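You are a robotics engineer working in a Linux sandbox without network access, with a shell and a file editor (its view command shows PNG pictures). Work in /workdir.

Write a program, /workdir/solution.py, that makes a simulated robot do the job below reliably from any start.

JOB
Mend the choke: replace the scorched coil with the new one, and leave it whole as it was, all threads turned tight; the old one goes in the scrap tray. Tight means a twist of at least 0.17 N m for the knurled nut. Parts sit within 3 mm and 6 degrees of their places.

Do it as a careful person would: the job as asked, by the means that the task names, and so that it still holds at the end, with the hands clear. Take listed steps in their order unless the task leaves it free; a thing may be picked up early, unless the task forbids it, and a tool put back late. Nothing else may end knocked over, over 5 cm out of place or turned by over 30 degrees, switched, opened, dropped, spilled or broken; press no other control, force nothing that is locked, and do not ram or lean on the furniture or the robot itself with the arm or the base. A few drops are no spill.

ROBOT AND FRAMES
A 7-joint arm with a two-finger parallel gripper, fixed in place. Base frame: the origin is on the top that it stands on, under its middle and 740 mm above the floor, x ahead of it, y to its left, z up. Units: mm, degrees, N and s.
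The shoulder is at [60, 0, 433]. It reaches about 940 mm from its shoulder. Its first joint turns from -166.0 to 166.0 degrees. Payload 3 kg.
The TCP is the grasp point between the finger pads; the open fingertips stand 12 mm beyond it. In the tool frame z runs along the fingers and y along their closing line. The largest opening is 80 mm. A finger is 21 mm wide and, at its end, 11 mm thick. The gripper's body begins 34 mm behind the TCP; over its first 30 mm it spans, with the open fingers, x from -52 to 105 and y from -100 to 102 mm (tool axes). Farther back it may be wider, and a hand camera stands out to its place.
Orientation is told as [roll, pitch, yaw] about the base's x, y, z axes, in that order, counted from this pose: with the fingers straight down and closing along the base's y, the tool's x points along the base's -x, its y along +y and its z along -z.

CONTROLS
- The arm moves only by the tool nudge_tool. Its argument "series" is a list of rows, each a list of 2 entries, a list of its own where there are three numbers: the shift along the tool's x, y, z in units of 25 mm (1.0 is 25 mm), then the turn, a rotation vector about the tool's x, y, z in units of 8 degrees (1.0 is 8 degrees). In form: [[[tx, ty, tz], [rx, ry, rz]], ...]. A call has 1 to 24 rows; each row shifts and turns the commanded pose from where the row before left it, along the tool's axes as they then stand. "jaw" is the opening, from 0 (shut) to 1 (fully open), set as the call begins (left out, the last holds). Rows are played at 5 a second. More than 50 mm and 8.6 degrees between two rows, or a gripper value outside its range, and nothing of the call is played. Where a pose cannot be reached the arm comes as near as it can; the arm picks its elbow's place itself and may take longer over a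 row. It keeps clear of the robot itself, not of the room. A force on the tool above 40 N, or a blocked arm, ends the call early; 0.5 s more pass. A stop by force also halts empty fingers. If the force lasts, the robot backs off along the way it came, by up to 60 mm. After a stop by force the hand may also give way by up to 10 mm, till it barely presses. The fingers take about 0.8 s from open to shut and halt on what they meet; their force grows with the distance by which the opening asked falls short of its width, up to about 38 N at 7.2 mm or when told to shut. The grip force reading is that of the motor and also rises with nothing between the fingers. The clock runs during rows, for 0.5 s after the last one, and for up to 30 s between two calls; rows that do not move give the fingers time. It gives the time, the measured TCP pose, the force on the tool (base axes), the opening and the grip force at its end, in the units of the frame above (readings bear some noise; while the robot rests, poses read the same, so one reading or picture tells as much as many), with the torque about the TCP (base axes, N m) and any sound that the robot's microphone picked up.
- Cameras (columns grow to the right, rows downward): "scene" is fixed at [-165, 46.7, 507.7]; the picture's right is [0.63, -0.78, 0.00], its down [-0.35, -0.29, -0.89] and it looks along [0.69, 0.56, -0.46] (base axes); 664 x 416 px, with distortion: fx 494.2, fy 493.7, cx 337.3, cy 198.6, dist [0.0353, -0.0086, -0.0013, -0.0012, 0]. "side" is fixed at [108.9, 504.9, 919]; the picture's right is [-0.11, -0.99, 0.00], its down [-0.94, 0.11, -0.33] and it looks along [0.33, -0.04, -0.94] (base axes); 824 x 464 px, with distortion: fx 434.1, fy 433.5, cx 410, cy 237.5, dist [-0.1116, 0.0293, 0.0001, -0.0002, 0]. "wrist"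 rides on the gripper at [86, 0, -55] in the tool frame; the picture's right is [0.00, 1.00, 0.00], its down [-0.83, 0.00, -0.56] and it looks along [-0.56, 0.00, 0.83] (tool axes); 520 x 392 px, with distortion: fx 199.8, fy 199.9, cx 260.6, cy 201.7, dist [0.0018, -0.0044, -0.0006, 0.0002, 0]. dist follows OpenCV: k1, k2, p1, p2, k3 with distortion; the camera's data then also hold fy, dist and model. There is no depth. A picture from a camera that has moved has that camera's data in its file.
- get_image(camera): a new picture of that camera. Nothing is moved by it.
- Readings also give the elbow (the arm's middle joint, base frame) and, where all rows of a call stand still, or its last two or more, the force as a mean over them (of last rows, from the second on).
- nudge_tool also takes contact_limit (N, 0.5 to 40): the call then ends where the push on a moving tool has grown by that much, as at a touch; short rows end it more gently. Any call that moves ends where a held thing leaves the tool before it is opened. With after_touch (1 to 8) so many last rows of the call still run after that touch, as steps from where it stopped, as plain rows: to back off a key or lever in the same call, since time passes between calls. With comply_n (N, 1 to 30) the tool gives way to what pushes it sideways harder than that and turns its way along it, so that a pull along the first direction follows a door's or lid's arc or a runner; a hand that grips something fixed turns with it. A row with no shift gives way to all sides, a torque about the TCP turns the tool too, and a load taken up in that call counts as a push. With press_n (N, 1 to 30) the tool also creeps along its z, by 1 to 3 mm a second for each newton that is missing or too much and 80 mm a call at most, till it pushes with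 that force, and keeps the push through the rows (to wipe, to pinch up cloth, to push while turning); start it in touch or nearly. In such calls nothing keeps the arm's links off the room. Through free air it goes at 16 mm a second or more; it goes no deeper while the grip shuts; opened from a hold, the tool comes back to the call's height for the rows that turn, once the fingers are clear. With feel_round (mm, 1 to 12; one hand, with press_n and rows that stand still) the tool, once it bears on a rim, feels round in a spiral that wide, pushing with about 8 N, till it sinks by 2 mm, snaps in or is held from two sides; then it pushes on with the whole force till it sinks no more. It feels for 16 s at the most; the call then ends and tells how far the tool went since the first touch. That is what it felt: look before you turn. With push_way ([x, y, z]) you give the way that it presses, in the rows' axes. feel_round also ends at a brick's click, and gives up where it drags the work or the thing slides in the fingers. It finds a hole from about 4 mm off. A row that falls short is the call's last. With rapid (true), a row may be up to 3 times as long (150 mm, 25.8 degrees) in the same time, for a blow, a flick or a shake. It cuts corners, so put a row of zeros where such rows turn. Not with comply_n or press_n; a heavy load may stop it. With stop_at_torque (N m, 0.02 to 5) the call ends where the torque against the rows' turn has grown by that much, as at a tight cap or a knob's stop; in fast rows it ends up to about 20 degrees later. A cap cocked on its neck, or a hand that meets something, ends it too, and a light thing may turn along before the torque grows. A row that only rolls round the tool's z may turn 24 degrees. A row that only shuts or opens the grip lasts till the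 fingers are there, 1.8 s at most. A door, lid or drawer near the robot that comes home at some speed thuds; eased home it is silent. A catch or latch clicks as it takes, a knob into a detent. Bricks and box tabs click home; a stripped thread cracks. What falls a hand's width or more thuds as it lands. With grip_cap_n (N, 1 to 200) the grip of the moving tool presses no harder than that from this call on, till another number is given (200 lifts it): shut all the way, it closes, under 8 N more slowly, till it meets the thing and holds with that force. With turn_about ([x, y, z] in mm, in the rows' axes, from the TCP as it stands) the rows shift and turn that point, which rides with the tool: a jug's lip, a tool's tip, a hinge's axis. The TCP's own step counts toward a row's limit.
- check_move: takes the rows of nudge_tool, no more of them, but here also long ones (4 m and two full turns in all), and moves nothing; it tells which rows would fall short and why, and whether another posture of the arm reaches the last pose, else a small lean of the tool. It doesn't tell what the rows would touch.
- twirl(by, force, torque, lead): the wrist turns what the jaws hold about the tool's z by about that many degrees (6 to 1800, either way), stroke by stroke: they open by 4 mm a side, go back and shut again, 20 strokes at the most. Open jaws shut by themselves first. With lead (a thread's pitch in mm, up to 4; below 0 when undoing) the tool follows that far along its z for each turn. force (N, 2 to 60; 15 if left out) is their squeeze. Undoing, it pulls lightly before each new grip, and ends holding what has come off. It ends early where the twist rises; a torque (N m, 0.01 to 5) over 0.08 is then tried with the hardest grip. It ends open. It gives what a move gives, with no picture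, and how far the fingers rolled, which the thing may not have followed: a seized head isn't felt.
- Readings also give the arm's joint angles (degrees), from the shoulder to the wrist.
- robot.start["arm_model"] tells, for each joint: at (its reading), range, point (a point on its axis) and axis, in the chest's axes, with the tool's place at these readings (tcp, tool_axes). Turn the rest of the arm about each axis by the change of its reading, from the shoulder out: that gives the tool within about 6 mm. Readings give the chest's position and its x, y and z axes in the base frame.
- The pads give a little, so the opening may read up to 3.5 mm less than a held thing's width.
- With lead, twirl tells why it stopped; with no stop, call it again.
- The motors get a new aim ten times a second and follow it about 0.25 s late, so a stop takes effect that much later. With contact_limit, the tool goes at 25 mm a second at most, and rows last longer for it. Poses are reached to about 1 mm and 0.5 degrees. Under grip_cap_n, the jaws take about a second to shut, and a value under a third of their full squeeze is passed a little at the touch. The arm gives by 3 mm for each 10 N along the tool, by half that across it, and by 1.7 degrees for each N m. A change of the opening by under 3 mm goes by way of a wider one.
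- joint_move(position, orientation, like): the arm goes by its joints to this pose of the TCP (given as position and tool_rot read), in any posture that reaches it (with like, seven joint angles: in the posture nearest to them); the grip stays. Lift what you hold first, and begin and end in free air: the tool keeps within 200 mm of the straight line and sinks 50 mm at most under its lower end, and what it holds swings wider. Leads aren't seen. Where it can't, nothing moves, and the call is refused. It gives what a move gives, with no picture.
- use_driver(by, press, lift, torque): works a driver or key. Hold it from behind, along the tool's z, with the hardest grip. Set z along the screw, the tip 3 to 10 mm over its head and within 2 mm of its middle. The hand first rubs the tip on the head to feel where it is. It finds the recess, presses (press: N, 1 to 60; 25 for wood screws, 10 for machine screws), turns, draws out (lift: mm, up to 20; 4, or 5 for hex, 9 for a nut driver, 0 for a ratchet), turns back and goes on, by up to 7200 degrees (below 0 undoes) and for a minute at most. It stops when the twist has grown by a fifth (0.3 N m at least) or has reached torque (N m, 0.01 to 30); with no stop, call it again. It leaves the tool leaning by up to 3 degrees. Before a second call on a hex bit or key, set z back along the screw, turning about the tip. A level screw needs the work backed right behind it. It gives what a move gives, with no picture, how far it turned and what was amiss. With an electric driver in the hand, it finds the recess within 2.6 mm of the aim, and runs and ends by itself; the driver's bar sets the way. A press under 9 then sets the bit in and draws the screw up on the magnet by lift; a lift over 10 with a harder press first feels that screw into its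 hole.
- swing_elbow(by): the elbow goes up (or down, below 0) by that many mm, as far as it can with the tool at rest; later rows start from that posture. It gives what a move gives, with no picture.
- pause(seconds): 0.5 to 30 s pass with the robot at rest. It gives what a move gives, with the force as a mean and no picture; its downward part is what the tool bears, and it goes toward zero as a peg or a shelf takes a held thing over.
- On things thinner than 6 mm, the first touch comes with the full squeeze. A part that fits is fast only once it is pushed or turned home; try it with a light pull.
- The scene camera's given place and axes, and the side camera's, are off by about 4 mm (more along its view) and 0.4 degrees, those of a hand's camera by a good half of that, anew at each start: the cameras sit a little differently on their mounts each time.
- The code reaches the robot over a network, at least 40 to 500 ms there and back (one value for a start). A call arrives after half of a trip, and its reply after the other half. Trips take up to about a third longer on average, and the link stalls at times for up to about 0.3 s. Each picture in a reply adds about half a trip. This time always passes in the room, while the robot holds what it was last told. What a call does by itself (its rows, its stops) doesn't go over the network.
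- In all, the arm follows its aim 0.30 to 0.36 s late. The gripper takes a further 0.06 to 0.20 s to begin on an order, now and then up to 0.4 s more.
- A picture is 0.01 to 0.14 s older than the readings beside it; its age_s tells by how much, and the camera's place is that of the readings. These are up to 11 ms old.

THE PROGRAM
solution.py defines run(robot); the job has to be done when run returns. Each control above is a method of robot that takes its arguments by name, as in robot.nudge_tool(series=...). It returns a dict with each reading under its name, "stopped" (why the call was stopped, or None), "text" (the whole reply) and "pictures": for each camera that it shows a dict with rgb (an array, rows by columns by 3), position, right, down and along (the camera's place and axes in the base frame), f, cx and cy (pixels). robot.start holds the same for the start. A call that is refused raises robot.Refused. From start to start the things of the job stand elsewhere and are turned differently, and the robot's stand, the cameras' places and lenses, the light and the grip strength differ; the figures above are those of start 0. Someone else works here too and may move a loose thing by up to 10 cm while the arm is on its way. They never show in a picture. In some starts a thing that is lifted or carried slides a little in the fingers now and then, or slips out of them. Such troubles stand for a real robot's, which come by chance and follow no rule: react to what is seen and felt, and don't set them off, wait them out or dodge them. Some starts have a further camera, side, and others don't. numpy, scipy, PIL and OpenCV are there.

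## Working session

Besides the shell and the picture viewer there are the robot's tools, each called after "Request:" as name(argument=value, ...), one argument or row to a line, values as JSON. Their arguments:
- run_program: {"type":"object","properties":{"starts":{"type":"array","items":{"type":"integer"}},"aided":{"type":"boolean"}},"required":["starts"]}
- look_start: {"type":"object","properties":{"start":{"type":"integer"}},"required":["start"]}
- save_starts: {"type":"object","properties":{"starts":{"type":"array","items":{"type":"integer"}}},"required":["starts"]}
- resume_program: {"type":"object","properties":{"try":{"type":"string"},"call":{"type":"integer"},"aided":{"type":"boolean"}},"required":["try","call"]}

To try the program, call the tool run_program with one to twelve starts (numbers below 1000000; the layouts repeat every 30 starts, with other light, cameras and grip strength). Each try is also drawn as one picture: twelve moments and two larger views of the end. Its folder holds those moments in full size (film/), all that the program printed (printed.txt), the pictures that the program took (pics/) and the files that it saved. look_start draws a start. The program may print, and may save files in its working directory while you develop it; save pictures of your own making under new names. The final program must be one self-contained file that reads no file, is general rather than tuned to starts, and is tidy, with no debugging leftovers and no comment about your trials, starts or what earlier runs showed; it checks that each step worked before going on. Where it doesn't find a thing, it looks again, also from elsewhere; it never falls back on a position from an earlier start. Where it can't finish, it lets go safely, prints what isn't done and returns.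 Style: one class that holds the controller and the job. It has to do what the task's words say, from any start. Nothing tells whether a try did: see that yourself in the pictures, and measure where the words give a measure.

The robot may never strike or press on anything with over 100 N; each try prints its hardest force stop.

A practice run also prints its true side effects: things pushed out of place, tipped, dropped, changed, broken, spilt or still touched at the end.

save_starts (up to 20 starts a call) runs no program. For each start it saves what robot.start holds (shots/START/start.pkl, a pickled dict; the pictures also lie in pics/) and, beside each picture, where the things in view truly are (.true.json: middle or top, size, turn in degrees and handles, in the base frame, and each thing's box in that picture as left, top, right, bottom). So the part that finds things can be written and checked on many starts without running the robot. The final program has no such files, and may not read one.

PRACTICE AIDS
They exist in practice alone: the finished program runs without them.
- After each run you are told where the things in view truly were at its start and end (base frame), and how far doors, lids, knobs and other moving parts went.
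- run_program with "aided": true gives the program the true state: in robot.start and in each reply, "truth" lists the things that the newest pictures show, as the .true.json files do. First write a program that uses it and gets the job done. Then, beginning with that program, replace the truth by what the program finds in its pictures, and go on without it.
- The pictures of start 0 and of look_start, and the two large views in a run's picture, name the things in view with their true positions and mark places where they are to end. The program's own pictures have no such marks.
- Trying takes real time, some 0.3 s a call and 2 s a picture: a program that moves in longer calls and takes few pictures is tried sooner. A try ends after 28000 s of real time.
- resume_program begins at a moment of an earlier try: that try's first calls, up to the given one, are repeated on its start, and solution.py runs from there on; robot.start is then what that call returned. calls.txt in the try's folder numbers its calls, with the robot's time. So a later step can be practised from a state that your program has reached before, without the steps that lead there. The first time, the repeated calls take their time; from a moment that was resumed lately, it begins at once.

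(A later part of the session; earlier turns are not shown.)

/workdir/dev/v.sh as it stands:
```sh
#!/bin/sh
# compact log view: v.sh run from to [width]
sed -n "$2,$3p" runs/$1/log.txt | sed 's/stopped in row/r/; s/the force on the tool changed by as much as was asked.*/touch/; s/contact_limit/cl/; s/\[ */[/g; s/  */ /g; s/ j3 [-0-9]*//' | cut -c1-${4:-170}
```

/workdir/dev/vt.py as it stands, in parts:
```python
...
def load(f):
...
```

```bash
cd /workdir; cat dev/p1_geom.py; cat dev/rl.py dev/mock.py dev/loc.py
```

```text
"""Mend the line choke: take it apart, swap the scorched coil for the new one, build it up again.

Lengths are in mm, angles in degrees, forces in N and twists in N m.  A pose is a 4 x 4 matrix
from a thing's own frame (origin in the middle of its foot, x along it, z up) to the base frame.
"""
import re
from functools import cache
from itertools import product
from types import SimpleNamespace as Record

import cv2
import numpy as np
from scipy.ndimage import maximum_filter1d
from scipy.spatial.transform import Rotation

# ------------------------------------------------------------------------------------ geometry

UP = np.array([0.0, 0.0, 1.0])


def wrap(angle, period=360):
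    return (angle + period / 2) % period - period / 2


def ray(angle):
    angle = np.radians(angle)
    return np.stack([np.cos(angle), np.sin(angle), np.zeros_like(angle)], axis=-1)


def at_height(point, height):
    return np.array([point[0], point[1], height], float)


def apart(a, b):
    return float(np.hypot(a[0] - b[0], a[1] - b[1]))


def turn(vector):
    return Rotation.from_rotvec(vector, degrees=True).as_matrix()


def turn_between(axes, other):
    return Rotation.from_matrix(axes.T @ other).as_rotvec(degrees=True)


def frame(position, axes=np.eye(3)):
    pose = np.eye(4)
    pose[:3, :3], pose[:3, 3] = axes, position
    return pose


def upright(position, yaw=0.0):
    return frame(position, turn(UP * yaw))


def nudged(pose, step):
    return pose @ frame(step[:3], turn(step[3:]))


def raised(pose, by):
    return frame(UP * by) @ pose


def lifted_to(pose, height):
    return raised(pose, height - pose[2, 3])


def pivoted(pose, point, vector):
    """A pose turned about one of its own points, by a rotation vector in its own axes."""
    return pose @ frame(point, turn(vector)) @ frame(-np.asarray(point, float))


def apply(pose, points):
    return np.asarray(points, float) @ pose[:3, :3].T + pose[:3, 3]


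def spot(pose):
    return pose[:3, 3].copy()


def heading(pose):
    return float(np.degrees(np.arctan2(pose[1, 0], pose[0, 0])))


def tilt(pose):
    return float(np.degrees(np.arccos(np.clip(pose[2, 2], -1, 1))))


def inverse(pose):
    return frame(-pose[:3, :3].T @ pose[:3, 3], pose[:3, :3].T)


# -------------------------------------------------------------------------------------- shapes

def line(start, end, spacing=3.0):
    """Samples along an edge, each a point followed by the edge's direction."""
    start, end = np.array(start, float), np.array(end, float)
    length = np.linalg.norm(end - start)
    count = max(1, round(length / spacing))
    points = start + np.outer((np.arange(count) + 0.5) / count, end - start)
    return np.hstack([points, np.tile((end - start) / length, (count, 1))])


def circle(diameter, x, z):
    angles = np.linspace(0, 360, 4 * max(4, round(diameter / 3)), endpoint=False)
    return np.hstack([ray(angles) * diameter / 2 + [x, 0, z], ray(angles + 90)])


def loop(outline, z):
    return np.vstack([line([*a, z], [*b, z]) for a, b in zip(outline, np.roll(outline, -1, 0))])


def rectangle(length, width, corner=0.0):
    """An outline, anticlockwise, with its corners cut off or not."""
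    x, y = length / 2, width / 2
    half = [[x, corner - y], [x, y - corner], [x - corner, y], [corner - x, y]]
    half = np.array(half if corner else half[:2])
    return np.vstack([half, -half])


def prism(outline, low, high, edges, round_about=None, hollow=0):
    """A convex solid: the planes that bound it, for hiding things, and its edges."""
    sides = np.roll(outline, -1, 0) - outline
    normals = np.c_[sides[:, 1], -sides[:, 0]] / np.linalg.norm(sides, axis=1)[:, None]
    planes = np.c_[normals, np.zeros(len(normals)), (normals * outline).sum(1)]
    planes = np.vstack([planes, [0, 0, 1, high], [0, 0, -1, -low]])
    return Record(planes=planes, edges=np.vstack(edges), low=low, high=high, round=round_about,
                  hollow=hollow)


def block(length, width, low, high, corner=0.0, holes=(0, 0), rim=0, hollow=0):
    outline = rectangle(length, width, corner)
    edges = [loop(outline, high), loop(outline, low)]
    offset, diameter = holes
    if diameter:
        edges += [circle(diameter, x, high) for x in (-offset, offset)]
    if rim:
        edges.append(loop(rectangle(length - 2 * rim, width - 2 * rim, corner), high))
    return prism(outline, low, high, edges, hollow=hollow)


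def drum(diameter, low, high, x=0.0, bore=0.0):
    outline = ray(np.arange(0, 360, 22.5))[:, :2] * diameter / 2 + [x, 0]
    edges = [circle(diameter, x, high), circle(diameter, x, low)]
    if bore:
        edges += [circle(bore, x, high), circle(bore, x, low)]
    return prism(outline, low, high, edges, (x, diameter / 2))


def flanks(solid, eye):
    """The two upright lines that bound a round solid as seen from the eye."""
    x, radius = solid.round
    distance = apart(eye, (x, 0))
    if distance < radius * 1.2:
        return []
    facing = np.degrees(np.arctan2(eye[1], eye[0] - x))
    spread = np.degrees(np.arccos(radius / distance))
    feet = ray(facing + np.array([-spread, spread])) * radius + [x, 0, 0]
    return [line(foot + UP * solid.low, foot + UP * solid.high) for foot in feet]


def hidden(points, eye, body):
    """Which points have a solid of the body between them and the eye, all in the body's frame."""
    result = np.zeros(len(points), bool)
    for pose, solid in body:
        normals = solid.planes[:, :3] @ pose[:3, :3].T
        room = solid.planes[:, 3] - 0.4 - (points - pose[:3, 3]) @ normals.T
        rate = (eye - points) @ normals.T
        reach = room / np.where(np.abs(rate) < 1e-9, 1e-9, rate)
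        enter = np.where(rate < 0, reach, 0).max(1)
        leave = np.where(rate >= 0, reach, 1).min(1)
        result |= enter < leave
    return result


def outline_from(body, eye, others=()):
    """The edge samples of a body, a list of (pose, solid), that the eye can see."""
    samples = []
    for pose, solid in body:
        own = [solid.edges] + (flanks(solid, apply(inverse(pose), eye)) if solid.round else [])
        own = np.vstack(own)
        samples.append(np.hstack([apply(pose, own[:, :3]), own[:, 3:] @ pose[:3, :3].T]))
    samples = np.vstack(samples)
    return samples[~hidden(samples[:, :3], eye, [*body, *others])]


def placed(solids, pose=np.eye(4)):
    return [(pose, solid) for solid in solids]


# ------------------------------------------------------------------------------------ pictures

def view_of(picture):
    axes = np.array([picture["right"], picture["down"], picture["along"]], float).T
    rgb = np.asarray(picture["rgb"], np.float32)
    return Record(
        camera=frame(picture["position"], Rotation.from_matrix(axes).as_matrix()),
        image=cv2.GaussianBlur(rgb, (0, 0), 0.6),
        clear=cv2.erode(np.ones(rgb.shape[:2], np.uint8), np.ones((7, 7), np.uint8),
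                        borderValue=0),
        focal=np.array([picture["f"], picture.get("fy", picture["f"])]),
        centre=np.array([picture["cx"], picture["cy"]]),
        dist=list(picture.get("dist", [0, 0, 0, 0])),
    )


def pixels(view, local):
    """Pixels of points in the camera's frame; those behind or far beside it fall outside."""
    depth = np.maximum(local[..., 2], 1e-3)
    x, y = np.clip(local[..., 0] / depth, -1.9, 1.9), np.clip(local[..., 1] / depth, -1.9, 1.9)
    k1, k2, p1, p2 = view.dist[:4]
    square = x * x + y * y
    gain = np.maximum(1 + k1 * square + k2 * square * square, 0.8)
    bent = np.stack([x * gain + 2 * p1 * x * y + p2 * (square + 2 * x * x),
                     y * gain + 2 * p2 * x * y + p1 * (square + 2 * y * y)], axis=-1)
    return np.where(local[..., 2:] > 1, bent * view.focal + view.centre, -99.0)


def project(view, points):
    return pixels(view, apply(inverse(view.camera), points))


def sample(image, where, blend=cv2.INTER_LINEAR, border=cv2.BORDER_REPLICATE):
    if not where.size:
        return np.zeros(where.shape[:-1] + image.shape[2:], image.dtype)
    grid = np.asarray(where, np.float32).reshape(len(where), -1, 2)
    values = cv2.remap(image, grid, None, blend, borderMode=border)
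    return values.reshape(where.shape[:-1] + image.shape[2:])


def in_sight(view, where):
    return sample(view.clear, where, cv2.INTER_NEAREST, cv2.BORDER_CONSTANT) > 0


def mask_hand(view, tool, opening):
    """Blank the fingers and the gripper's body in a picture of the wrist camera."""
    gap = opening / 2
    slabs = [((-12, 12), (gap - 1, gap + 15), (-12, 13)), ((-13, 13), (gap, gap + 31), (-36, -10))]
    for xs, ys, zs in slabs:
        for side in (-1, 1):
            corners = apply(tool, [(x, side * y, z) for x in xs for y in ys for z in zs])
            hull = cv2.convexHull(project(view, corners).round().astype(np.int32))
            cv2.fillConvexPoly(view.clear, hull, 0)
    view.clear[int(project(view, apply(tool, [(0, 0, -26)]))[0, 1]):] = 0


def edges_across(view, where, across, span):
    """The four plainest edges within span pixels across each expected one: how far off they
    lie, and how plain they are from 0 to 1."""
    steps = np.arange(-span - 1, span + 1.01, 0.5)
    along = across[:, ::-1] * [1, -1]
    track = where[:, None] + steps[:, None] * across[:, None]
    profile = sum(sample(view.image, track + shift * along[:, None], cv2.INTER_CUBIC)
                  for shift in (-1, 0, 1)) / 3
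    slope = np.linalg.norm(profile[:, 2:] - profile[:, :-2], axis=2)
    before, middle, after = slope[:, :-2], slope[:, 1:-1], slope[:, 2:]
    contrast = (middle / (profile[:, 2:-2].mean(2) + 25)) ** 2
    plain = np.where((middle >= before) & (middle > after), contrast / (contrast + 0.004), 0)
    between = 0.5 * (after - before) / np.maximum(2 * middle - before - after, 1e-6)
    offset = steps[2:-2] + 0.5 * np.clip(between, -0.5, 0.5)
    best = np.argsort(-plain, axis=1)[:, :4]
    return np.take_along_axis(offset, best, 1), np.take_along_axis(plain, best, 1)


def edge_terms(view, camera, body, pose, others, span):
    """For each edge sample in sight: four offsets, their plainness, and how a step of the body
    (six numbers) or of the camera (six more) would move the sample across its edge."""
    local = inverse(camera) @ pose
    samples = outline_from(body, spot(inverse(local)), [(inverse(pose) @ p, s) for p, s in others])
    points, seen = samples[:, :3], apply(local, samples[:, :3])
    where = pixels(view, seen)
    along = pixels(view, apply(local, points + 0.1 * samples[:, 3:])) - where
    length = np.linalg.norm(along, axis=1)
    keep = (length > 1e-3) & in_sight(view, where)
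    if not keep.any():
        return np.zeros((0, 20))
    points, seen, where = points[keep], seen[keep], where[keep]
    across = along[keep, ::-1] * [1, -1] / length[keep, None]
    pull = np.stack([((pixels(view, seen + 0.01 * axis) - where) * across).sum(1) / 0.01
                     for axis in np.eye(3)], axis=1)
    own = pull @ local[:3, :3]
    return np.hstack([*edges_across(view, where, across, span), own,
                      np.radians(np.cross(points, own)), -pull, -np.radians(np.cross(seen, pull))])


def fit(views, body, pose, slack, others=(), mount_slack=(0,) * 6, spans=(8, 4, 2.5)):
    """Lay a body's edges on those in the pictures.  slack says how far each of the six parts of
    its pose may give, mount_slack the same for the camera's seat.  The score is the share of
    the edges in sight that were found where they belong."""
    scale = np.array([*slack, *mount_slack], float)
    total = np.zeros(12)
    for span in spans:
        terms = np.vstack([edge_terms(view, nudged(view.camera, total[6:]), body,
                                      nudged(pose, total[:6]), others, span) for view in views])
        if len(terms) < 12:
            return Record(pose=pose, mount=np.zeros(6), score=0.0, count=0)
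        offset, plain, effect = terms[:, :4], terms[:, 4:8], terms[:, 8:] * scale
        step = np.zeros(12)
        for blur in np.geomspace(span / 2, max(span / 6, 0.6), 12):
            match = plain * np.exp(-0.5 * ((offset - (effect @ step)[:, None]) / blur) ** 2)
            share = match / (match.sum(1, keepdims=True) + 0.3)
            normal = effect.T @ (effect * share.sum(1, keepdims=True)) + np.eye(12)
            step = np.linalg.solve(normal, effect.T @ (share * offset).sum(1) - total / (scale + 1e-9))
        total += step * scale
    return Record(pose=nudged(pose, total[:6]), mount=total[6:],
                  score=float(match.max(1).mean()), count=len(terms))


def merit(found):
    """A fit's score, discounted where little of the body shows."""
    return found.score * found.count / (found.count + 100)


def plan_grid(centre, reach, cell):
    """Points of the table's plane round a centre; rows run along y and columns along x."""
    steps = np.arange(-round(reach / cell), round(reach / cell) + 1) * cell
    x, y = np.meshgrid(centre[0] + steps, centre[1] + steps)
    return np.stack([x, y, np.zeros_like(x)], axis=-1)


def edge_maps(views, grid, ways, tint):
    """How plainly the pictures show an edge of each direction at each point of a level grid.
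    Busy areas count for less, and only edges beside a colour that passes the tint's test."""
    maps = np.zeros((len(ways),) + grid.shape[:2], np.float32)
    looks = np.zeros(grid.shape[:2], np.float32)
    for view in views:
        where = project(view, grid)
        flat, seen = sample(view.image, where), in_sight(view, where)
        wanted = seen * cv2.dilate(np.uint8(tint(*flat.transpose(2, 0, 1))), np.ones((3, 3)))
        level = cv2.blur(flat.mean(2), (3, 3)) + 25
        dx, dy = (cv2.Sobel(flat, cv2.CV_32F, *order, scale=1 / 8) / level[..., None]
                  for order in ((1, 0), (0, 1)))
        xx, xy, yy = (dx * dx).sum(2), (dx * dy).sum(2), (dy * dy).sum(2)
        sight = np.float32(grid - spot(view.camera))
        for index, way in enumerate(np.float32(ways)):
            x, y = (way[i] - way[2] * sight[..., i] / sight[..., 2] for i in (0, 1))
            share = (y * y * xx - 2 * x * y * xy + x * x * yy) / (x * x + y * y + 0.001)
            share = (share / (xx + yy + 0.002)) ** 3
            maps[index] += (cv2.GaussianBlur(share, (0, 0), 0.7) - 0.7 * cv2.blur(share, (15, 15))) * wanted
        looks += seen
    return maps / (looks + 0.3)


def candidates(views, body, attitudes, centre, reach, cell, count, tint=lambda r, g, b: r >= 0,
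               limits=None):
    """The poses within reach of a centre where the edges of a body's upper side show best.  An
    attitude is a pose about the origin and the yaws to try it with.  limits is a plan of the least and
    the greatest height of the body's foot; without it, the body stands on the bench."""
    outlines = []
    for rest, yaws in attitudes:
        samples = outline_from([(rest @ pose, solid) for pose, solid in body], UP * 1e5)
        samples = samples[np.abs(samples[:, 5]) < 0.8]
        samples = samples[::1 + len(samples) // 80]
        for spin in (upright(UP * 0, yaw) for yaw in yaws):
            outlines.append((spin @ rest, apply(spin, samples[:, :3]), apply(spin, samples[:, 3:])))
    ways = ray(np.arange(0, 180, 22.5))
    if any(np.abs(tangents[:, 2]).max() > 0.4 for _, _, tangents in outlines):
        ways = np.vstack([ways, 0.8 * ray(np.arange(0, 360, 30)) + 0.6 * UP])
    rim = int(max(np.abs(points[:, :2]).max() for _, points, _ in outlines) / cell) + 2
    grid = plan_grid(centre, reach + rim * cell, cell)
    inner = grid[rim:-rim, rim:-rim]
    maps_at = cache(lambda level: edge_maps(views, grid + UP * level * cell, ways, tint))
    span = np.zeros(inner.shape[:2] + (2,)) if limits is None else look_up(limits, inner)
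    found = []
    for height in range(0, int(span.max()) + 1, 5):
        allowed = (span[..., 0] <= height) & (height <= span[..., 1])
        left, top, columns, rows = cv2.boundingRect(allowed.astype(np.uint8))
        for rest, points, tangents in outlines * bool(rows):
            score = np.where(allowed, 0, np.float32(-np.inf))[top:top + rows, left:left + columns].copy()
            shifts = ((points + UP * height) / cell).round().astype(int) + [rim + left, rim + top, 0]
            for (x, y, z), way in zip(shifts.tolist(), np.abs(tangents @ ways.T).argmax(1)):
                score += maps_at(z)[way, y:y + rows, x:x + columns]
            for _ in range(max(3, count // len(outlines))):
                _, best, _, (x, y) = cv2.minMaxLoc(score)
                found.append((best / len(points), frame(inner[top + y, left + x] + UP * height) @ rest))
                cv2.circle(score, (x, y), int(12 / cell), -np.inf, -1)
    poses = []
    for score, pose in sorted(found, key=lambda entry: -entry[0])[:2000]:
        if len(poses) < count and score > 0 and all(
                np.linalg.norm(spot(pose) - spot(other)) > 12 or pose[:3, 2] @ other[:3, 2] < 0.85
                for other in poses):
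            poses.append(pose)
    return poses


def colour_at(views, points):
    """The middling colour of these points, over the pictures that show them."""
    colours = [sample(v.image, where)[in_sight(v, where)]
               for v in views for where in [project(v, points)]]
    colours = np.vstack(colours)
    return np.median(colours, axis=0) if len(colours) else np.zeros(3)
# load the pictures of a traced run:  V=rload('012_start13')
exec(open('/workdir/dev/vt.py').read())
import json,glob
from PIL import Image
SOL={'knurled nut':NUT,'clamp bar':CLAMP,'insulating bar':INSULATOR,'iron yoke':YOKE,'spacer ring':RING,'new coil':COIL,'scorched coil':COIL,'scrap tray':TRAY}
def rload(f,only=None):
    L=pickle.load(open(f'/workdir/runs/{f}/log.pkl','rb')); F=sorted(glob.glob(f'/workdir/runs/{f}/pics/*_wrist.png'))[1:]; V={}
    for e,p in zip(L,F):
        if only and not only(e): continue
        pic=json.load(open(p[:-3]+'json')); pic['rgb']=np.array(Image.open(p).convert('RGB'))
        v=view_of(pic); v.tool=toolpose(e); v.camera=v.tool@e['mount']; mask_hand(v,v.tool,e['opening']); v.e=e; v.file=p
        v.T=[t for t in e['truth'] if 'centre' in t]; V[e['n']]=v
    return V
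def crop(v,body,pose,half=45,k=5,others=(),at=None):
    im=draw(v,body,pose,k,others); c=project(v,apply(pose,[at if at is not None else [0,0,8]]))[0]
    im=cv2.copyMakeBorder(im,*[half*k*2]*4,cv2.BORDER_CONSTANT); x,y=(c*k).astype(int)+half*k
    return (im[max(y,0):y+2*half*k,max(x,0):x+2*half*k]*1.5).clip(0,255).astype(np.uint8)
# offline planning tests with a kinematic fake robot
import pickle,time,glob,sys,numpy as np
exec(open('/workdir/dev/p1_geom.py').read()+open('/workdir/dev/p2_parts.py').read()+open('/workdir/dev/p3_map.py').read()+open('/workdir/dev/p4_job.py').read())
np.set_printoptions(suppress=True,precision=1,linewidth=200)
class Fake:
    Refused=ValueError
    def __init__(s,start): s.start=start; s.rows=0; s.path=[]
    def nudge_tool(s,series,**k):
        for t,r in series:
            assert np.linalg.norm(t)<=2 and np.linalg.norm(r)<=3
            s.T=nudged(s.T,np.r_[np.array(t)*25,np.array(r)*8]); s.rows+=1; s.path.append(spot(s.T))
        return dict(position=spot(s.T),tool_rot=Rotation.from_matrix(s.T[:3,:3]@FINGERS_DOWN).as_euler('xyz',degrees=True),text='',stopped=None,opening=80)
def setup(run):
    n=int(run.split('start')[1]); st=pickle.load(open(f'/workdir/shots/{n%30}/start.pkl','rb'))
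    j=ChokeRepair(Fake(st)); j.robot.T=j.tool(); m=np.load(f'/workdir/runs/{run}/map.npz'); j.bench,j.free=m['bench'],m['free']
    L=pickle.load(open(f'/workdir/runs/{run}/log.pkl','rb')); e=[e for e in L if e['choke'] is not None and e['parts'][-1][2] is not None and e['parts'][-2][2] is not None][2]
    j.choke=e['choke']; j.new_coil.pose,j.tray.pose=e['parts'][-2][2],e['parts'][-1][2]; j.new_coil.place=j.tray.place='bench'
    return j
def picture(j,extra=()):
    im=np.zeros(j.bench.shape+(3,),np.uint8); im[j.free]=(70,70,70); im[j.bench]+=np.uint8([0,70,0])
    im[relief_of(j.scene())>0]=(0,0,255)
    for p in j.parts:
        if p.park is not None: im[relief_of(placed(p.solids,p.park))>0]=(0,255,255); im[stamp(apply(p.park,[[-x,0,0] for x in range(60,100,3)]))]=(255,120,0)
    for pts in extra: im[stamp(pts)]=(255,255,255)
    cv2.circle(im,(212,200),156,(255,255,0),1); c=cells(spot(j.choke)*.8)
    return cv2.resize(cv2.copyMakeBorder(im,80,80,80,80,0)[c[1]:c[1]+160,c[0]:c[0]+160][::-1],None,fx=2,fy=2,interpolation=0)
# offline test of locate on the drop runs
exec(open('/workdir/dev/mock.py').read())
import json,os
from PIL import Image
sys.path.insert(0,'/workdir/dev'); from mont import mont,lab
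_src=open('/workdir/dev/vt.py').read(); exec(_src[_src.index('DOWN=np'):_src.index("exec(open('/workdir/dev/p2")])
_src=open('/workdir/dev/rl.py').read(); exec(_src[_src.index('def rload'):])
def state(run,e):
    j=setup(run); j.choke=e['choke']; j.mount=e['mount']
    for p,(n,pl,po,off) in zip(j.parts,e['parts']): p.name,p.place,p.pose,p.off=n,pl,po,off
    return j
def cases(run):
    V=rload(run,lambda e:'lost' in e); out={}
    for v in V.values(): out.setdefault(v.e['lost'],[]).append(v)
    for i,vs in out.items():
        j=state(run,vs[0].e); yield j,j.parts[i],vs
def judge(part,pose,vs):
    names=[part.name] if 'coil' not in part.name else ['new coil','scorched coil']
    T=[t for v in vs for t in v.T if t['name'] in names]
    if not T: return 'unseen',False
    c=apply(pose,[0,0,part.height/2]); t=min(T,key=lambda t:np.linalg.norm(c-t['centre']))
    tl=t['tilt'] if part.threaded else min(t['tilt'],180-t['tilt']); my=tilt(pose) if part.threaded else min(tilt(pose),180-tilt(pose))
    ok=np.linalg.norm(c-t['centre'])<3.5 and abs(tl-my)<12
    return f"err {c-t['centre']} tilt {my:.0f}/{tl} z {t['centre'][2]:.0f}",ok
```

```bash
cd /workdir; ls runs/020_start28; dev/v.sh 020_start28 190 300 190
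```

```text
calls.txt
film
film.png
log.pkl
log.txt
map.npz
pics
printed.txt
solution.py
 > set_aside
 #126 359s n1 [557.6 452.1 140.4] 27.3 e [0.7 -3. 0.4] [0.1 0. 0. ] F [-0.1 -0.4 -4.3] T-0.02 op 25.8 
 INDUCED iron yoke [-1.9 -3. 125.4]
 #127 360s n2 [554.9 419.2 141.2] 12.3 e [-0.5 0.5 1.2] [0. 0. -0.1] F [-0.5 -0.3 0.2] T0.01 op 30.7 jaw=0.39 
 #128 362s n2 [554.6 418.8 140.3] 12.3 e [-0.8 0.1 0.3] [-0.1 -0. 0. ] F [-0.1 -0.1 0.1] T0.01 op 0.0 jaw=0.00 
 !! InterruptedError the iron yoke slipped out of the fingers
> back_off
 #129 364s n2 [554.6 418.8 140.3] 12.3 e [-0.8 0.1 0.3] [-0.1 -0. 0. ] F [0.1 -0.1 0.1] T-0.01 op 40.0 jaw=0.50 
 #130 365s n1 [555.1 416.9 165.6] 12.3 e [-0.3 -1.8 0.6] [-0.1 -0. 0. ] F [-0.3 0. -0.7] T-0.01 op 40.0 
> take_off iron yoke
 > hunt iron yoke
 #131 366s n3 [556.2 417.7 164.9] -44.7 e [0.9 -0.5 -0.3] [0.1 0.1 -0.2] F [0. 0.1 0.4] T0.03 op 40.0 
 #132 368s n1 [556.8 419.6 166.1] -44.7 e [1.8 -0.4 1.1] [0.1 0.1 -0.1] F [0.3 0. -0.4] T0.00 op 80.1 jaw=1 
 #133 look
 #134 370s n4 [557.4 419.7 165.5] 45.3 e [2. -0.2 0.3] [0.1 -0.2 0.3] F [-0.3 -0.4 -0.1] T0.03 op 80.1 
 #135 372s n1 [556.1 420.4 165.2] 45.3 e [1.1 0.4 0.2] [0.1 -0.1 -0. ] F [-0.6 0.4 -0.1] T0.00 op 80.1 jaw=1 
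 #136 look
 #137 374s n4 [555.6 420.1 164.8] 135.3 e [0.4 0. -0.2] [-0.2 -0.3 0.4] F [-0.1 -0.2 0.1] T-0.01 op 80.1 
 #138 375s n1 [555.6 420.4 164.5] 135.3 e [0.6 0.4 -0.5] [-0.1 -0.3 0.1] F [0.2 0.3 0. ] T-0.01 op 80.1 jaw=1 
 #139 look
 #140 377s n4 [556.7 420.6 164.5] 225.3 e [1.6 0.5 -0.4] [-0.1 0.2 0.3] F [0.2 0.3 0.1] T0.01 op 80.1 
 #141 378s n1 [556. 419.8 165.4] 225.3 e [1. -0.2 0.4] [-0.1 0.2 -0. ] F [0.3 0.3 -0.4] T-0.04 op 80.1 jaw=1 
 #142 look
 > locate iron yoke [view,view,view,view] [553.4 418.5 132.3] 140
 = [(0.62, [576.0, 372.0, -1.0], 0), (0.42, [645.0, 550.0, 143.0], 22), (0.36, [445.0, 547.0, 17.0], 120)]
 = bench [-21. -82.9 0. ] 0 ERR [0.2 -0.1 0. ] yaw 0.1 tilt 0
 > pick_up iron yoke
 > plan_grasp iron yoke
 = None
 > drag iron yoke
 > plan_drag iron yoke
 = [558.9 375.1 26. ] [0. 0. 0.] [-25. -43.3 0. ] -4.0
 #143 411s n5 [555.4 419.6 165.5] 120.0 e [0.3 -0.4 0.4] [0.1 0.2 -0.1] F [-0.5 -0.4 -0.8] T0.03 op 80.1 
 #144 412s n2 [559.8 376.6 145. ] 120.0 e [0.9 1.5 0. ] [-0. 0.2 0.1] F [0.5 -0.1 -0.8] T-0.04 op 0.1 jaw=0 
 #146 420s n30 [560.5 375.6 26.1] 120.1 e [1.6 0.5 8.1] [-0.1 0.3 0.1] F [-1.5 0.1 0.7] T-0.04 op 0.1 cl=4 STOP r 4: touch
 #147 422s n5 [561.5 376.2 25.9] 120.1 e [1. 0.6 -0.2] [0.1 -0.3 -0. ] F [-1.8 -1.6 8.9] T0.00 op 0.1 press_n=10 push_way=[0.00,-0.01,1.00] 
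 #148 425s n10 [537.9 335.4 25.9] 120.2 e [1.4 2.5 0. ] [0.2 -0.1 0.1] F [2.4 4.5 9. ] T-0.02 op 0.1 press_n=10 push_way=[0.00,-0.01,1.00] 
 #149 426s n3 [536.1 331.9 34.7] 120.2 e [-1.8 -3.5 -6.2] [0. 0. -0.] F [0.2 0.6 0.5] T0.00 op 0.1 
 !! InterruptedError the fingers cannot get round the iron yoke
> back_off
 #150 428s n2 [536.3 332.1 34.9] 120.2 e [-0.2 -0.5 -1. ] [0. 0. -0.] F [-0.1 -0.2 -0.1] T0.03 op 40.2 jaw=0.50 
 #151 430s n3 [532.8 333.3 163.7] 120.2 e [-3.7 0.7 -1.3] [-0.1 0.2 -0.1] F [0.3 0.1 -0.1] T0.02 op 40.2 
> take_off iron yoke
 > hunt iron yoke
 #152 431s n5 [535.4 334. 164.8] 219.2 e [0.6 1.1 0.4] [-0. -0.1 0.1] F [0.7 -0.9 0.1] T0.01 op 40.2 
 #153 433s n1 [544.8 331.9 166.4] 219.2 e [-0.2 1.9 1.4] [-0. -0.1 -0.1] F [0.1 0.4 0.3] T0.00 op 80.0 jaw=1 
 #154 look
 #155 435s n4 [546.5 330.9 166.7] 129.2 e [1.6 0.3 1.3] [-0.1 0.1 -0.3] F [-0.4 0.3 -0.3] T0.03 op 80.0 
 #156 436s n1 [546.6 330.2 165.8] 129.2 e [1.6 0.2 0.8] [-0.2 -0. 0.1] F [0. 0.8 0.2] T-0.02 op 80.0 jaw=1 
 #157 look
 #158 439s n4 [546.6 330.7 165.4] 39.2 e [1.2 0.7 0.2] [-0.1 0.4 -0.3] F [0.2 0.2 -0.1] T-0.05 op 80.0 
 #159 440s n1 [545.3 331. 165.1] 39.2 e [0.3 1. 0.1] [-0.2 0.5 0.1] F [0.7 0.4 0.1] T0.01 op 80.0 jaw=1 
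 #160 look
 #161 442s n4 [546.2 330.3 164.6] -50.8 e [1.1 0.1 -0.4] [0.1 0.1 -0.3] F [-0.5 -0.2 0. ] T0.01 op 80.0 
 #162 443s n1 [546.2 330.3 164.7] -50.8 e [1.2 0.3 -0.3] [0. 0.1 -0. ] F [0.4 0.2 -0.3] T-0.01 op 80.0 jaw=1 
 #163 look
 > locate iron yoke [view,view,view,view] [551.2 328.6 7. ] 140
 = [(0.59, [553.0, 331.0, -1.0], 1), (0.51, [571.0, 208.0, 10.0], 77), (0.38, [563.0, 426.0, 3.0], 19)]
 = bench [-60.5 -108.3 0. ] 0 ERR [-0.3 0.1 0. ] yaw -0.5 tilt 0
 > pick_up iron yoke
 > plan_grasp iron yoke
 = (array([495. , 306. , 16.9]), 24, array([0., -30., -0.]), 'square', -63, 26, 0)
 #164 475s n4 [546.4 329.8 164.1] 23.5 e [1.2 -0.2 -0.9] [-0.3 -0.1 0.4] F [-0.5 0.5 0.7] T0.00 op 80.0 
 #165 477s n4 [495.1 305.4 145.1] 23.5 e [0.1 -0.6 0.1] [-0.3 -0.1 -0. ] F [0.5 -0.9 0. ] T0.00 op 39.7 jaw=0.50 
 #166 479s n2 [495.4 305.6 103.6] 23.5 e [0.4 -0.4 1.7] [0. -0.1 -0.1] F [0.1 -0.5 -0.6] T0.01 op 39.7 jaw=0.50 
 #167 look
 > see iron yoke [view] [552.7 331.1 0. ] 130
 = True <[552.6 330.9 0. ] 23.5> ERR [-0.4 -0.1 -0. ] yaw -0.5 tilt 0 [(0.75, 161), '53/64/69', (0.59, 161), '55/66/71', (0.51, 161), '56/68/73', (0.75, 161), '53/64/69']
 #168 484s n19 [495.6 306.7 24.5] 23.5 e [0.8 1. 7.6] [-0.4 0.2 -0.2] F [-0.4 -0.1 0.4] T-0.01 op 39.7 cl=5 out of reach, approached as far as the arm can: row 18 (row 18: joint 6 at its end
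 #169 486s n2 [495.7 306.6 24.6] 23.5 e [0.9 0.9 5.7] [-0.4 0.1 -0.1] F [0. -0.3 0.7] T-0.01 op 25.7 jaw=0.00 
 > set_aside
 > plan_parking iron yoke <[-41.5 0. 52. ] 180.0> [494.8 305.7 18.9] [23.52]
 = <[410. 100. 0.] 23.5>
 !! InterruptedError the hand is askew
> back_off
 #170 489s n5 [493.4 308.1 170.6] 23.5 e [-1.4 2.4 5.6] [-0.4 0.3 -0.2] F [-0.2 0.4 -3.7] T-0.02 op 25.6 
> take_off iron yoke
 > set_aside
 #171 491s n16 [497.4 308.5 141.5] 23.4 e [144.2 233.2 17.9] [-2.5 9.5 -0.1] F [-0.7 -0.5 -3. ] T0.04 op 25.6 STOP r 4: the force on the tool passed its limit at 40 N (the readings are from 
 !! InterruptedError the arm was stopped on its way
> back_off
 #172 492s n1 [497.2 309.2 165.2] 23.4 e [-0.2 0.7 0.2] [-0.1 -0. 0.1] F [0. 0.4 -3.8] T0.02 op 25.7 stops so far: 1, the hardest at 40 N
> take_off iron yoke
 > set_aside
 #173 493s n15 [497.5 312.4 140.8] 23.5 e [144.3 237.1 17.2] [-2.2 9. 0. ] F [-0.4 0.5 -4.3] T0.01 op 25.6 STOP r 3: the force on the tool passed its limit at 40 N (the readings are from aft
 !! InterruptedError the arm was stopped on its way
> back_off
 #174 495s n1 [497.7 312. 164.9] 23.5 e [0.2 -0.4 -0.1] [0.1 0. 0.1] F [-0.5 -0.5 -4.3] T-0.02 op 25.7 stops so far: 2, the hardest at 40 N
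> take_off iron yoke
 > set_aside
 #175 497s n15 [479.4 279.9 93.7] 23.5 e [126.2 204.6 -29.9] [-2.1 9. -0.2] F [0.3 0.6 -1.8] T0.07 op 25.7 out of reach, approached as far as the arm can: row 4 (row 4: joint 6 at its end (1
 !! InterruptedError the arm was stopped on its way
> back_off
 #176 498s n3 [477. 279.7 166.8] 23.5 e [5.6 10.7 1.8] [-0.5 0.3 -0.3] F [-0.7 0.7 -4.5] T0.01 op 25.7 stops so far: 2, the hardest at 40 N
> take_off iron yoke
 > set_aside
 #177 500s n14 [478.5 281.2 89.2] 23.4 e [125.3 205.9 -34.4] [-2.4 9. -0.2] F [-0.2 -0.2 -0.4] T0.01 op 25.7 out of reach, approached as far as the arm can: row 3 (row 3: joint 6 at its end 
 !! InterruptedError the arm was stopped on its way
> back_off
 #178 501s n3 [478.6 280.6 170.4] 23.4 e [2.7 3. 5.4] [-0.3 0.3 -0. ] F [-0.2 0. -4.1] T0.02 op 25.4 stops so far: 2, the hardest at 40 N
> take_off iron yoke
 > set_aside
 #179 503s n14 [477.7 277.9 88.9] 23.4 e [124.5 202.6 -34.7] [-2.6 9.3 -0.1] F [0.4 0.3 -3.2] T0.02 op 25.7 out of reach, approached as far as the arm can: row 4 (row 4: joint 6 at its end (
 !! InterruptedError the arm was stopped on its way
> back_off
 #180 505s n3 [477.3 281.1 167.3] 23.4 e [11.7 21.6 2.3] [-0. -0.1 -0. ] F [0.2 -0.7 -3.9] T0.01 op 25.5 stops so far: 2, the hardest at 40 N
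> take_off iron yoke
 > set_aside
 #181 507s n14 [476.6 277.8 89.4] 23.4 e [123.4 202.5 -34.2] [-2.8 9.3 -0.2] F [-0.4 -0.3 -0.4] T-0.01 op 0.1 STOP r 4: the held thing left the tool; the commanded pose is now the measured o
 !! InterruptedError the iron yoke slipped out of the fingers
> back_off
```

```bash
cd /workdir; grep -h -o 'out of reach.*' runs/0[12]*/log.txt | cut -c1-260 | sed 's/row [0-9]*/row N/g' | sort | uniq -c | sort -rn | head -30; python3 -c "
import pickle
s=pickle.load(open('shots/0/start.pkl','rb'))
import pprint; pprint.pprint(s['arm_model'],width=200,compact=True); print(s['text'])"
```

```text
      4 out of reach, approached as far as the arm can: row N (row N: joint 5 at its end (1 is at the shoulder); short by 16.0 mm and 0.0 degrees)
      3 out of reach, approached as far as the arm can: row N (row N: joint 5 at its end (1 is at the shoulder); short by 5.0 mm and 4.0 degrees)
      3 out of reach, approached as far as the arm can: row N (row N: joint 5 at its end (1 is at the shoulder); short by 4.0 mm and 4.0 degrees)
      3 out of reach, approached as far as the arm can: row N (row N: joint 5 at its end (1 is at the shoulder); short by 17.0 mm and 0.0 degrees)
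      3 out of reach, approached as far as the arm can: row N (row N: joint 5 at its end (1 is at the shoulder); short by 10.0 mm and 0.0 degrees)
      2 out of reach, approached as far as the arm can: row N (row N: the arm would meet the robot's body; short by 9.0 mm and 0.0 degrees)
      2 out of reach, approached as far as the arm can: row N (row N: the arm would meet the robot's body; short by 10.0 mm and 1.0 degrees)"]
      2 out of reach, approached as far as the arm can: row N (row N: joint 5 at its end (1 is at the shoulder); short by 7.0 mm and 0.0 degrees)
      2 out of reach, approached as far as the arm can: row N (row N: joint 5 at its end (1 is at the shoulder); short by 6.0 mm and 0.0 degrees)
      2 out of reach, approached as far as the arm can: row N (row N: joint 5 at its end (1 is at the shoulder); short by 22.0 mm and 0.0 degrees)
      2 out of reach, approached as far as the arm can: row N (row N: joint 5 at its end (1 is at the shoulder); short by 20.0 mm and 0.0 degrees)
      2 out of reach, approached as far as the arm can: row N (row N: joint 5 at its end (1 is at the shoulder); short by 19.0 mm and 0.0 degrees)
      2 out of reach, approached as far as the arm can: row N (row N: joint 5 at its end (1 is at the shoulder); short by 12.0 mm and 0.0 degrees)
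      1 out of reach, approached as far as the arm can: row N (row N: the arm would meet the robot's body; short by 5.0 mm and 0.0 degrees)"]
      1 out of reach, approached as far as the arm can: row N (row N: the arm would meet the robot's body; short by 43.0 mm and 3.0 degrees)"]
      1 out of reach, approached as far as the arm can: row N (row N: the arm would meet the robot's body; short by 4.0 mm and 0.0 degrees)
      1 out of reach, approached as far as the arm can: row N (row N: the arm would meet the robot's body; short by 38.0 mm and 3.0 degrees)"]
      1 out of reach, approached as far as the arm can: row N (row N: the arm would meet the robot's body; short by 3.0 mm and 0.0 degrees)
      1 out of reach, approached as far as the arm can: row N (row N: the arm would meet the robot's body; short by 29.0 mm and 1.0 degrees)
      1 out of reach, approached as far as the arm can: row N (row N: the arm would meet the robot's body; short by 25.0 mm and 0.0 degrees)
      1 out of reach, approached as far as the arm can: row N (row N: the arm would meet the robot's body; short by 24.0 mm and 6.0 degrees)
      1 out of reach, approached as far as the arm can: row N (row N: the arm would meet the robot's body; short by 24.0 mm and 0.0 degrees)
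      1 out of reach, approached as far as the arm can: row N (row N: the arm would meet the robot's body; short by 22.0 mm and 0.0 degrees)
      1 out of reach, approached as far as the arm can: row N (row N: the arm would meet the robot's body; short by 20.0 mm and 3.0 degrees)
      1 out of reach, approached as far as the arm can: row N (row N: the arm would meet the robot's body; short by 20.0 mm and 0.0 degrees)
      1 out of reach, approached as far as the arm can: row N (row N: the arm would meet the robot's body; short by 17.0 mm and 7.0 degrees)
      1 out of reach, approached as far as the arm can: row N (row N: the arm would meet the robot's body; short by 16.0 mm and 4.0 degrees)
      1 out of reach, approached as far as the arm can: row N (row N: the arm would meet the robot's body; short by 16.0 mm and 0.0 degrees)
      1 out of reach, approached as far as the arm can: row N (row N: the arm would meet the robot's body; short by 15.0 mm and 1.0 degrees)
      1 out of reach, approached as far as the arm can: row N (row N: the arm would meet the robot's body; short by 15.0 mm and 0.0 degrees)
{'at': [78.59, -19.88, 2.32, 155.51, 1.13, 44.36, 79.95],
 'axis': [[0.0, 0.0, 1.0], [-0.9802, 0.1978, 0.0], [-0.0673, -0.3334, 0.9404], [-0.987, 0.1603, -0.0138], [0.1218, 0.6885, -0.7149], [-0.9847, 0.1743, 0.0001], [-0.0001, 0.0, -1.0]],
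 'point': [[60.0, 0.0, 0.0], [60.0, 0.0, 0.0], [38.7, -105.4, 297.2], [50.8, -28.7, 325.2], [106.2, 294.0, 108.4], [106.2, 294.0, 108.4], [121.6, 380.7, 1.4]],
 'range': [[-164.0, 164.0], [-99.0, 99.0], [-164.0, 164.0], [6.0, 174.0], [-164.0, 164.0], [-33.0, 179.0], [-209.0, 119.0]],
 'slides': [False, False, False, False, False, False, False],
 'tcp': [121.6, 380.7, -98.6],
 'tool_axes': [[-1.0, -0.0003, 0.0001], [-0.0003, 1.0, 0.0], [-0.0001, 0.0, -1.0]]}
clock: 0.0
position: [121.4, 380.8, 334.3]
tool_rot: [0.0, 0.0, 0.0]
force: [0.1, 0.1, -1.1]
torque: [-0.03, 0.0, 0.03]
opening: 80.0
gripper_force: 0.0
joint angles: [78.6, -19.9, 2.3, 155.5, 1.1, 44.4, 79.9]
elbow: [53.2, -29.1, 758.9]
chest position: [-0.1, -0.0, 432.9]
chest axes: [[1.0, 0.0004, 0.0], [-0.0004, 1.0, 0.0], [0.0, 0.0, 1.0]]
```

```bash
cd /workdir; sed -n 168,172p runs/020_start28/calls.txt | cut -c1-300; dev/v.sh 020_start28 300 372 150 | grep -v look
```

```text
168 484.2 s nudge_tool
169 486.0 s nudge_tool
170 489.2 s nudge_tool
171 490.8 s nudge_tool
172 492.1 s nudge_tool
> back_off
 #182 509s n2 [476.5 277.7 89.4] 23.4 e [-0.1 -0.1 0. ] [0. 0. 0.] F [-0.2 0.4 -0.1] T0.01 op 40.0 jaw=0.50 stops so far: 2, the hardest at 40 N
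 #183 510s n2 [474.3 277.8 162.6] 23.4 e [-2.3 0. -2.4] [0.1 0. 0. ] F [-0.2 0. 0.1] T-0.01 op 40.0 stops so far: 2, the hardest at 40 N
> take_off iron yoke
 > hunt iron yoke
 #184 511s n1 [475.3 277.7 164.5] 23.4 e [0.5 -0.1 -0.5] [-0.1 0.1 -0.1] F [0. 0.1 0. ] T-0.01 op 40.0 stops so far: 2, the hardest at 40 N
 #185 513s n4 [475.3 277.8 167.4] -50.8 e [0.3 0. 2.6] [0.3 0. -0.2] F [-0.4 0.4 0.1] T0.01 op 40.0 stops so far: 2, the hardest at 40 N
 #186 515s n4 [531.3 319.2 167.3] -50.8 e [1.3 -0.8 2.3] [0. 0. 0.2] F [-0.4 0. -0.6] T0.00 op 80.0 jaw=1 stops so far: 2, the hardest at 40 N
 #188 517s n4 [531.6 319.1 168. ] 39.2 e [1.2 -0.6 2.3] [0.3 -0.2 0.2] F [-0.3 0.5 -0.7] T0.03 op 80.0 stops so far: 2, the hardest at 40 N
 #189 518s n1 [531.5 319.2 167.5] 39.2 e [1.5 -0.8 2.5] [0.3 -0.1 -0.1] F [-0.3 0.4 -0.5] T-0.01 op 80.0 jaw=1 stops so far: 2, the hardest at 40 N
 #191 520s n4 [530.4 320.4 167.1] 129.2 e [0. 0.6 1.5] [0.2 -0.1 0.4] F [0. 0. -0.8] T0.01 op 80.0 stops so far: 2, the hardest at 40 N
 #192 521s n1 [530.3 320.4 166. ] 129.2 e [0.3 0.4 1. ] [0.3 -0.2 -0. ] F [-0.1 0.5 0.7] T0.00 op 80.0 jaw=1 stops so far: 2, the hardest at 40 N
 #194 524s n4 [530.5 320.7 166.2] 219.2 e [0.4 0.6 1. ] [-0.1 0.1 0.2] F [-0.4 0.5 -0.3] T0.01 op 80.0 stops so far: 2, the hardest at 40 N
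 #195 525s n1 [530.8 320.7 166.2] 219.2 e [0.8 0.7 1.2] [-0.1 0.1 -0.1] F [0. -0.2 -0.2] T0.01 op 80.0 jaw=1 stops so far: 2, the hardest at 40 N
 > locate iron yoke [view,view,view,view] [533.5 302.2 71.8] 140
 = [(0.61, [520.0, 279.0, -1.0], 1), (0.46, [580.0, 178.0, 24.0], 44), (0.36, [565.0, 425.0, 6.0], 20)]
 = bench [-114. -139.6 0. ] 0 ERR [0.5 -0.2 0. ] yaw -0.3 tilt 0
 > pick_up iron yoke
 > plan_grasp iron yoke
 = None
 > drag iron yoke
 > plan_drag iron yoke
 = [524.1 286.7 28.2] [0. -15. -0.] [34.6 20. 0. ] -14.0
 #197 558s n11 [530.1 319.7 166.5] -30.0 e [-0. -0.4 1.3] [0.2 -0.1 -0.5] F [0. -0.3 0.3] T-0.01 op 80.0 stops so far: 2, the hardest at 40 N
 #198 560s n2 [525.6 287. 148. ] -30.0 e [1.5 0.3 3. ] [0.3 -0.1 0.1] F [-0.2 0.4 0.1] T-0.02 op 0.0 jaw=0 stops so far: 2, the hardest at 40 N
 #200 567s n30 [523.5 288.5 28.4] -29.9 e [-0.6 1.8 8.2] [0.1 -0.2 0.2] F [-0.1 -0.1 1.6] T-0.03 op 0.0 cl=4 STOP r 4: touch
 #201 569s n5 [524.1 288.8 28.4] -29.9 e [0.6 0.3 0. ] [0.2 -0. -0. ] F [-1.9 -0.7 9.2] T0.00 op 0.0 press_n=10 push_way=[0.26,-0.00,0.97] stops so fa
 #202 570s n9 [528.2 291.4 28.2] -29.9 e [-30.5 -17.4 -0.2] [-0.1 0.2 0. ] F [0. -0.8 0.6] T0.01 op 0.0 press_n=10 push_way=[0.26,-0.00,0.97] STOP r 4
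 #203 572s n4 [527.3 291. 43.5] -29.9 e [-0.9 -0.4 0.3] [-0. -0.1 0. ] F [0.1 -0.3 0.3] T0.01 op 0.0 stops so far: 3, the hardest at 40 N
 !! InterruptedError the fingers cannot get round the iron yoke
> back_off
 #204 574s n2 [527.3 291. 43.5] -29.9 e [-0.2 -0.1 0.1] [-0. -0. -0.] F [-0.2 0.1 0.1] T0.02 op 40.2 jaw=0.50 stops so far: 3, the hardest at 40 N
 #205 576s n3 [525.4 293.1 161.8] -29.9 e [-2.1 2. -3.2] [0. 0.1 -0. ] F [-0.5 0.3 0.2] T0.02 op 40.2 stops so far: 3, the hardest at 40 N
> take_off iron yoke
 > hunt iron yoke
 #206 577s n1 [526.6 293.1 164.1] -29.9 e [0.1 1.1 -0.9] [-0. -0. -0.] F [0. -0.1 0.2] T0.04 op 40.2 stops so far: 3, the hardest at 40 N
 #207 578s n4 [543.5 323.7 165.8] -50.9 e [3.5 -1.3 0.8] [0.2 -0.2 -0.1] F [0.1 0.4 -1.4] T0.02 op 80.0 jaw=1 stops so far: 3, the hardest at 40 N
 #209 581s n4 [541.6 323.9 166.1] 39.1 e [0.8 -0.8 0.9] [-0.3 0. 0.2] F [-0.1 0.2 -0.3] T0.03 op 80.0 stops so far: 3, the hardest at 40 N
 #210 582s n1 [540.6 325.3 166. ] 39.1 e [0.6 0.3 1. ] [-0.2 -0.1 -0.1] F [-0.6 -0.4 0.2] T-0.03 op 80.0 jaw=1 stops so far: 3, the hardest at 40 N
 #212 584s n4 [541.7 324.1 166.6] 129.1 e [1.6 -1. 1.4] [0. -0.1 0.3] F [0.5 0.1 1.1] T0.03 op 80.0 stops so far: 3, the hardest at 40 N
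 #213 585s n1 [541.3 323.3 166.7] 129.1 e [1.3 -1.7 1.7] [-0. -0.1 -0. ] F [1.6 0.7 0. ] T0.00 op 80.0 jaw=1 stops so far: 3, the hardest at 40 N
 #215 588s n4 [541. 323.7 166.4] 219.1 e [0.8 -1. 1.1] [-0.1 0. 0.2] F [0.4 -0.7 -0.2] T0.01 op 80.0 stops so far: 3, the hardest at 40 N
 #216 589s n1 [541.1 323.8 166.1] 219.1 e [1.1 -1.2 1.1] [-0.1 0. -0.1] F [-0.2 -0.5 0.1] T-0.02 op 80.0 jaw=1 stops so far: 3, the hardest at 40 N
 > locate iron yoke [view,view,view,view] [554.2 298.8 7. ] 140
 = [(0.61, [522.0, 280.0, -1.0], 1), (0.51, [579.0, 214.0, 11.0], 78), (0.4, [580.0, 175.0, 22.0], 45)]
 = bench [-111.7 -139.5 0. ] 0 ERR [0.5 -0.1 0. ] yaw 0.5 tilt 0
 > pick_up iron yoke
 > plan_grasp iron yoke
 = None
 > drag iron yoke
 > plan_drag iron yoke
 = [523.4 278. 29.4] [0. 30. 0.] [34.6 20. 0. ] -12.363448015713011
 #218 621s n4 [541.7 324. 165.4] 135.0 e [1.5 -0.8 0.2] [0.2 0.2 -0.1] F [-0.4 -0.7 -0.3] T0.02 op 80.0 stops so far: 3, the hardest at 40 N
 #219 622s n4 [523.8 277.3 145.9] 135.0 e [0.4 -0.7 0.9] [0.1 0.1 0.2] F [0. 0.3 -0.4] T-0.02 op 0.0 jaw=0 stops so far: 3, the hardest at 40 N
 #221 630s n29 [524.2 277.7 29.8] 135.3 e [0.8 -0.3 8.4] [0.1 0.2 0.3] F [-0.4 0.4 0.4] T0.00 op 0.0 cl=4 STOP r 4: touch
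 #222 632s n5 [524.3 277.5 29.7] 135.3 e [0.1 -0.2 -0.1] [-0.1 -0.1 0. ] F [-2.5 -2.4 9.4] T-0.01 op 0.0 press_n=10 push_way=[-0.50,-0.00,0.87] stops 
 #223 633s n9 [525. 279. 29.6] 135.4 e [-33.9 -18.5 -0.1] [0.1 0.1 0.1] F [0.1 0.1 0.3] T-0.01 op 7.8 press_n=10 push_way=[-0.50,-0.00,0.87] STOP r 3:
 #224 634s n3 [525.8 279.9 44.8] 135.4 e [0.8 0.9 0.2] [-0.1 -0.1 -0.1] F [0.3 0.6 0.3] T-0.02 op 0.0 stops so far: 4, the hardest at 40 N
 !! InterruptedError the fingers cannot get round the iron yoke
> back_off
 #225 636s n2 [525.7 280.2 44.9] 135.3 e [0.1 0.5 0.1] [-0. -0. 0.1] F [0. 0.1 -0.4] T0.01 op 39.8 jaw=0.50 stops so far: 4, the hardest at 40 N
 #226 638s n3 [524.1 279.5 164.2] 135.3 e [-1.5 -0.2 -0.8] [0.1 0.1 0.1] F [1.3 0. 0.4] T-0.01 op 39.8 stops so far: 4, the hardest at 40 N
> take_off iron yoke
 > hunt iron yoke
 #227 640s n4 [525.2 279.5 165. ] 219.1 e [0.3 -0.1 0.4] [-0. -0.1 0.3] F [-0.7 1. 0.3] T0.02 op 39.8 stops so far: 4, the hardest at 40 N
```

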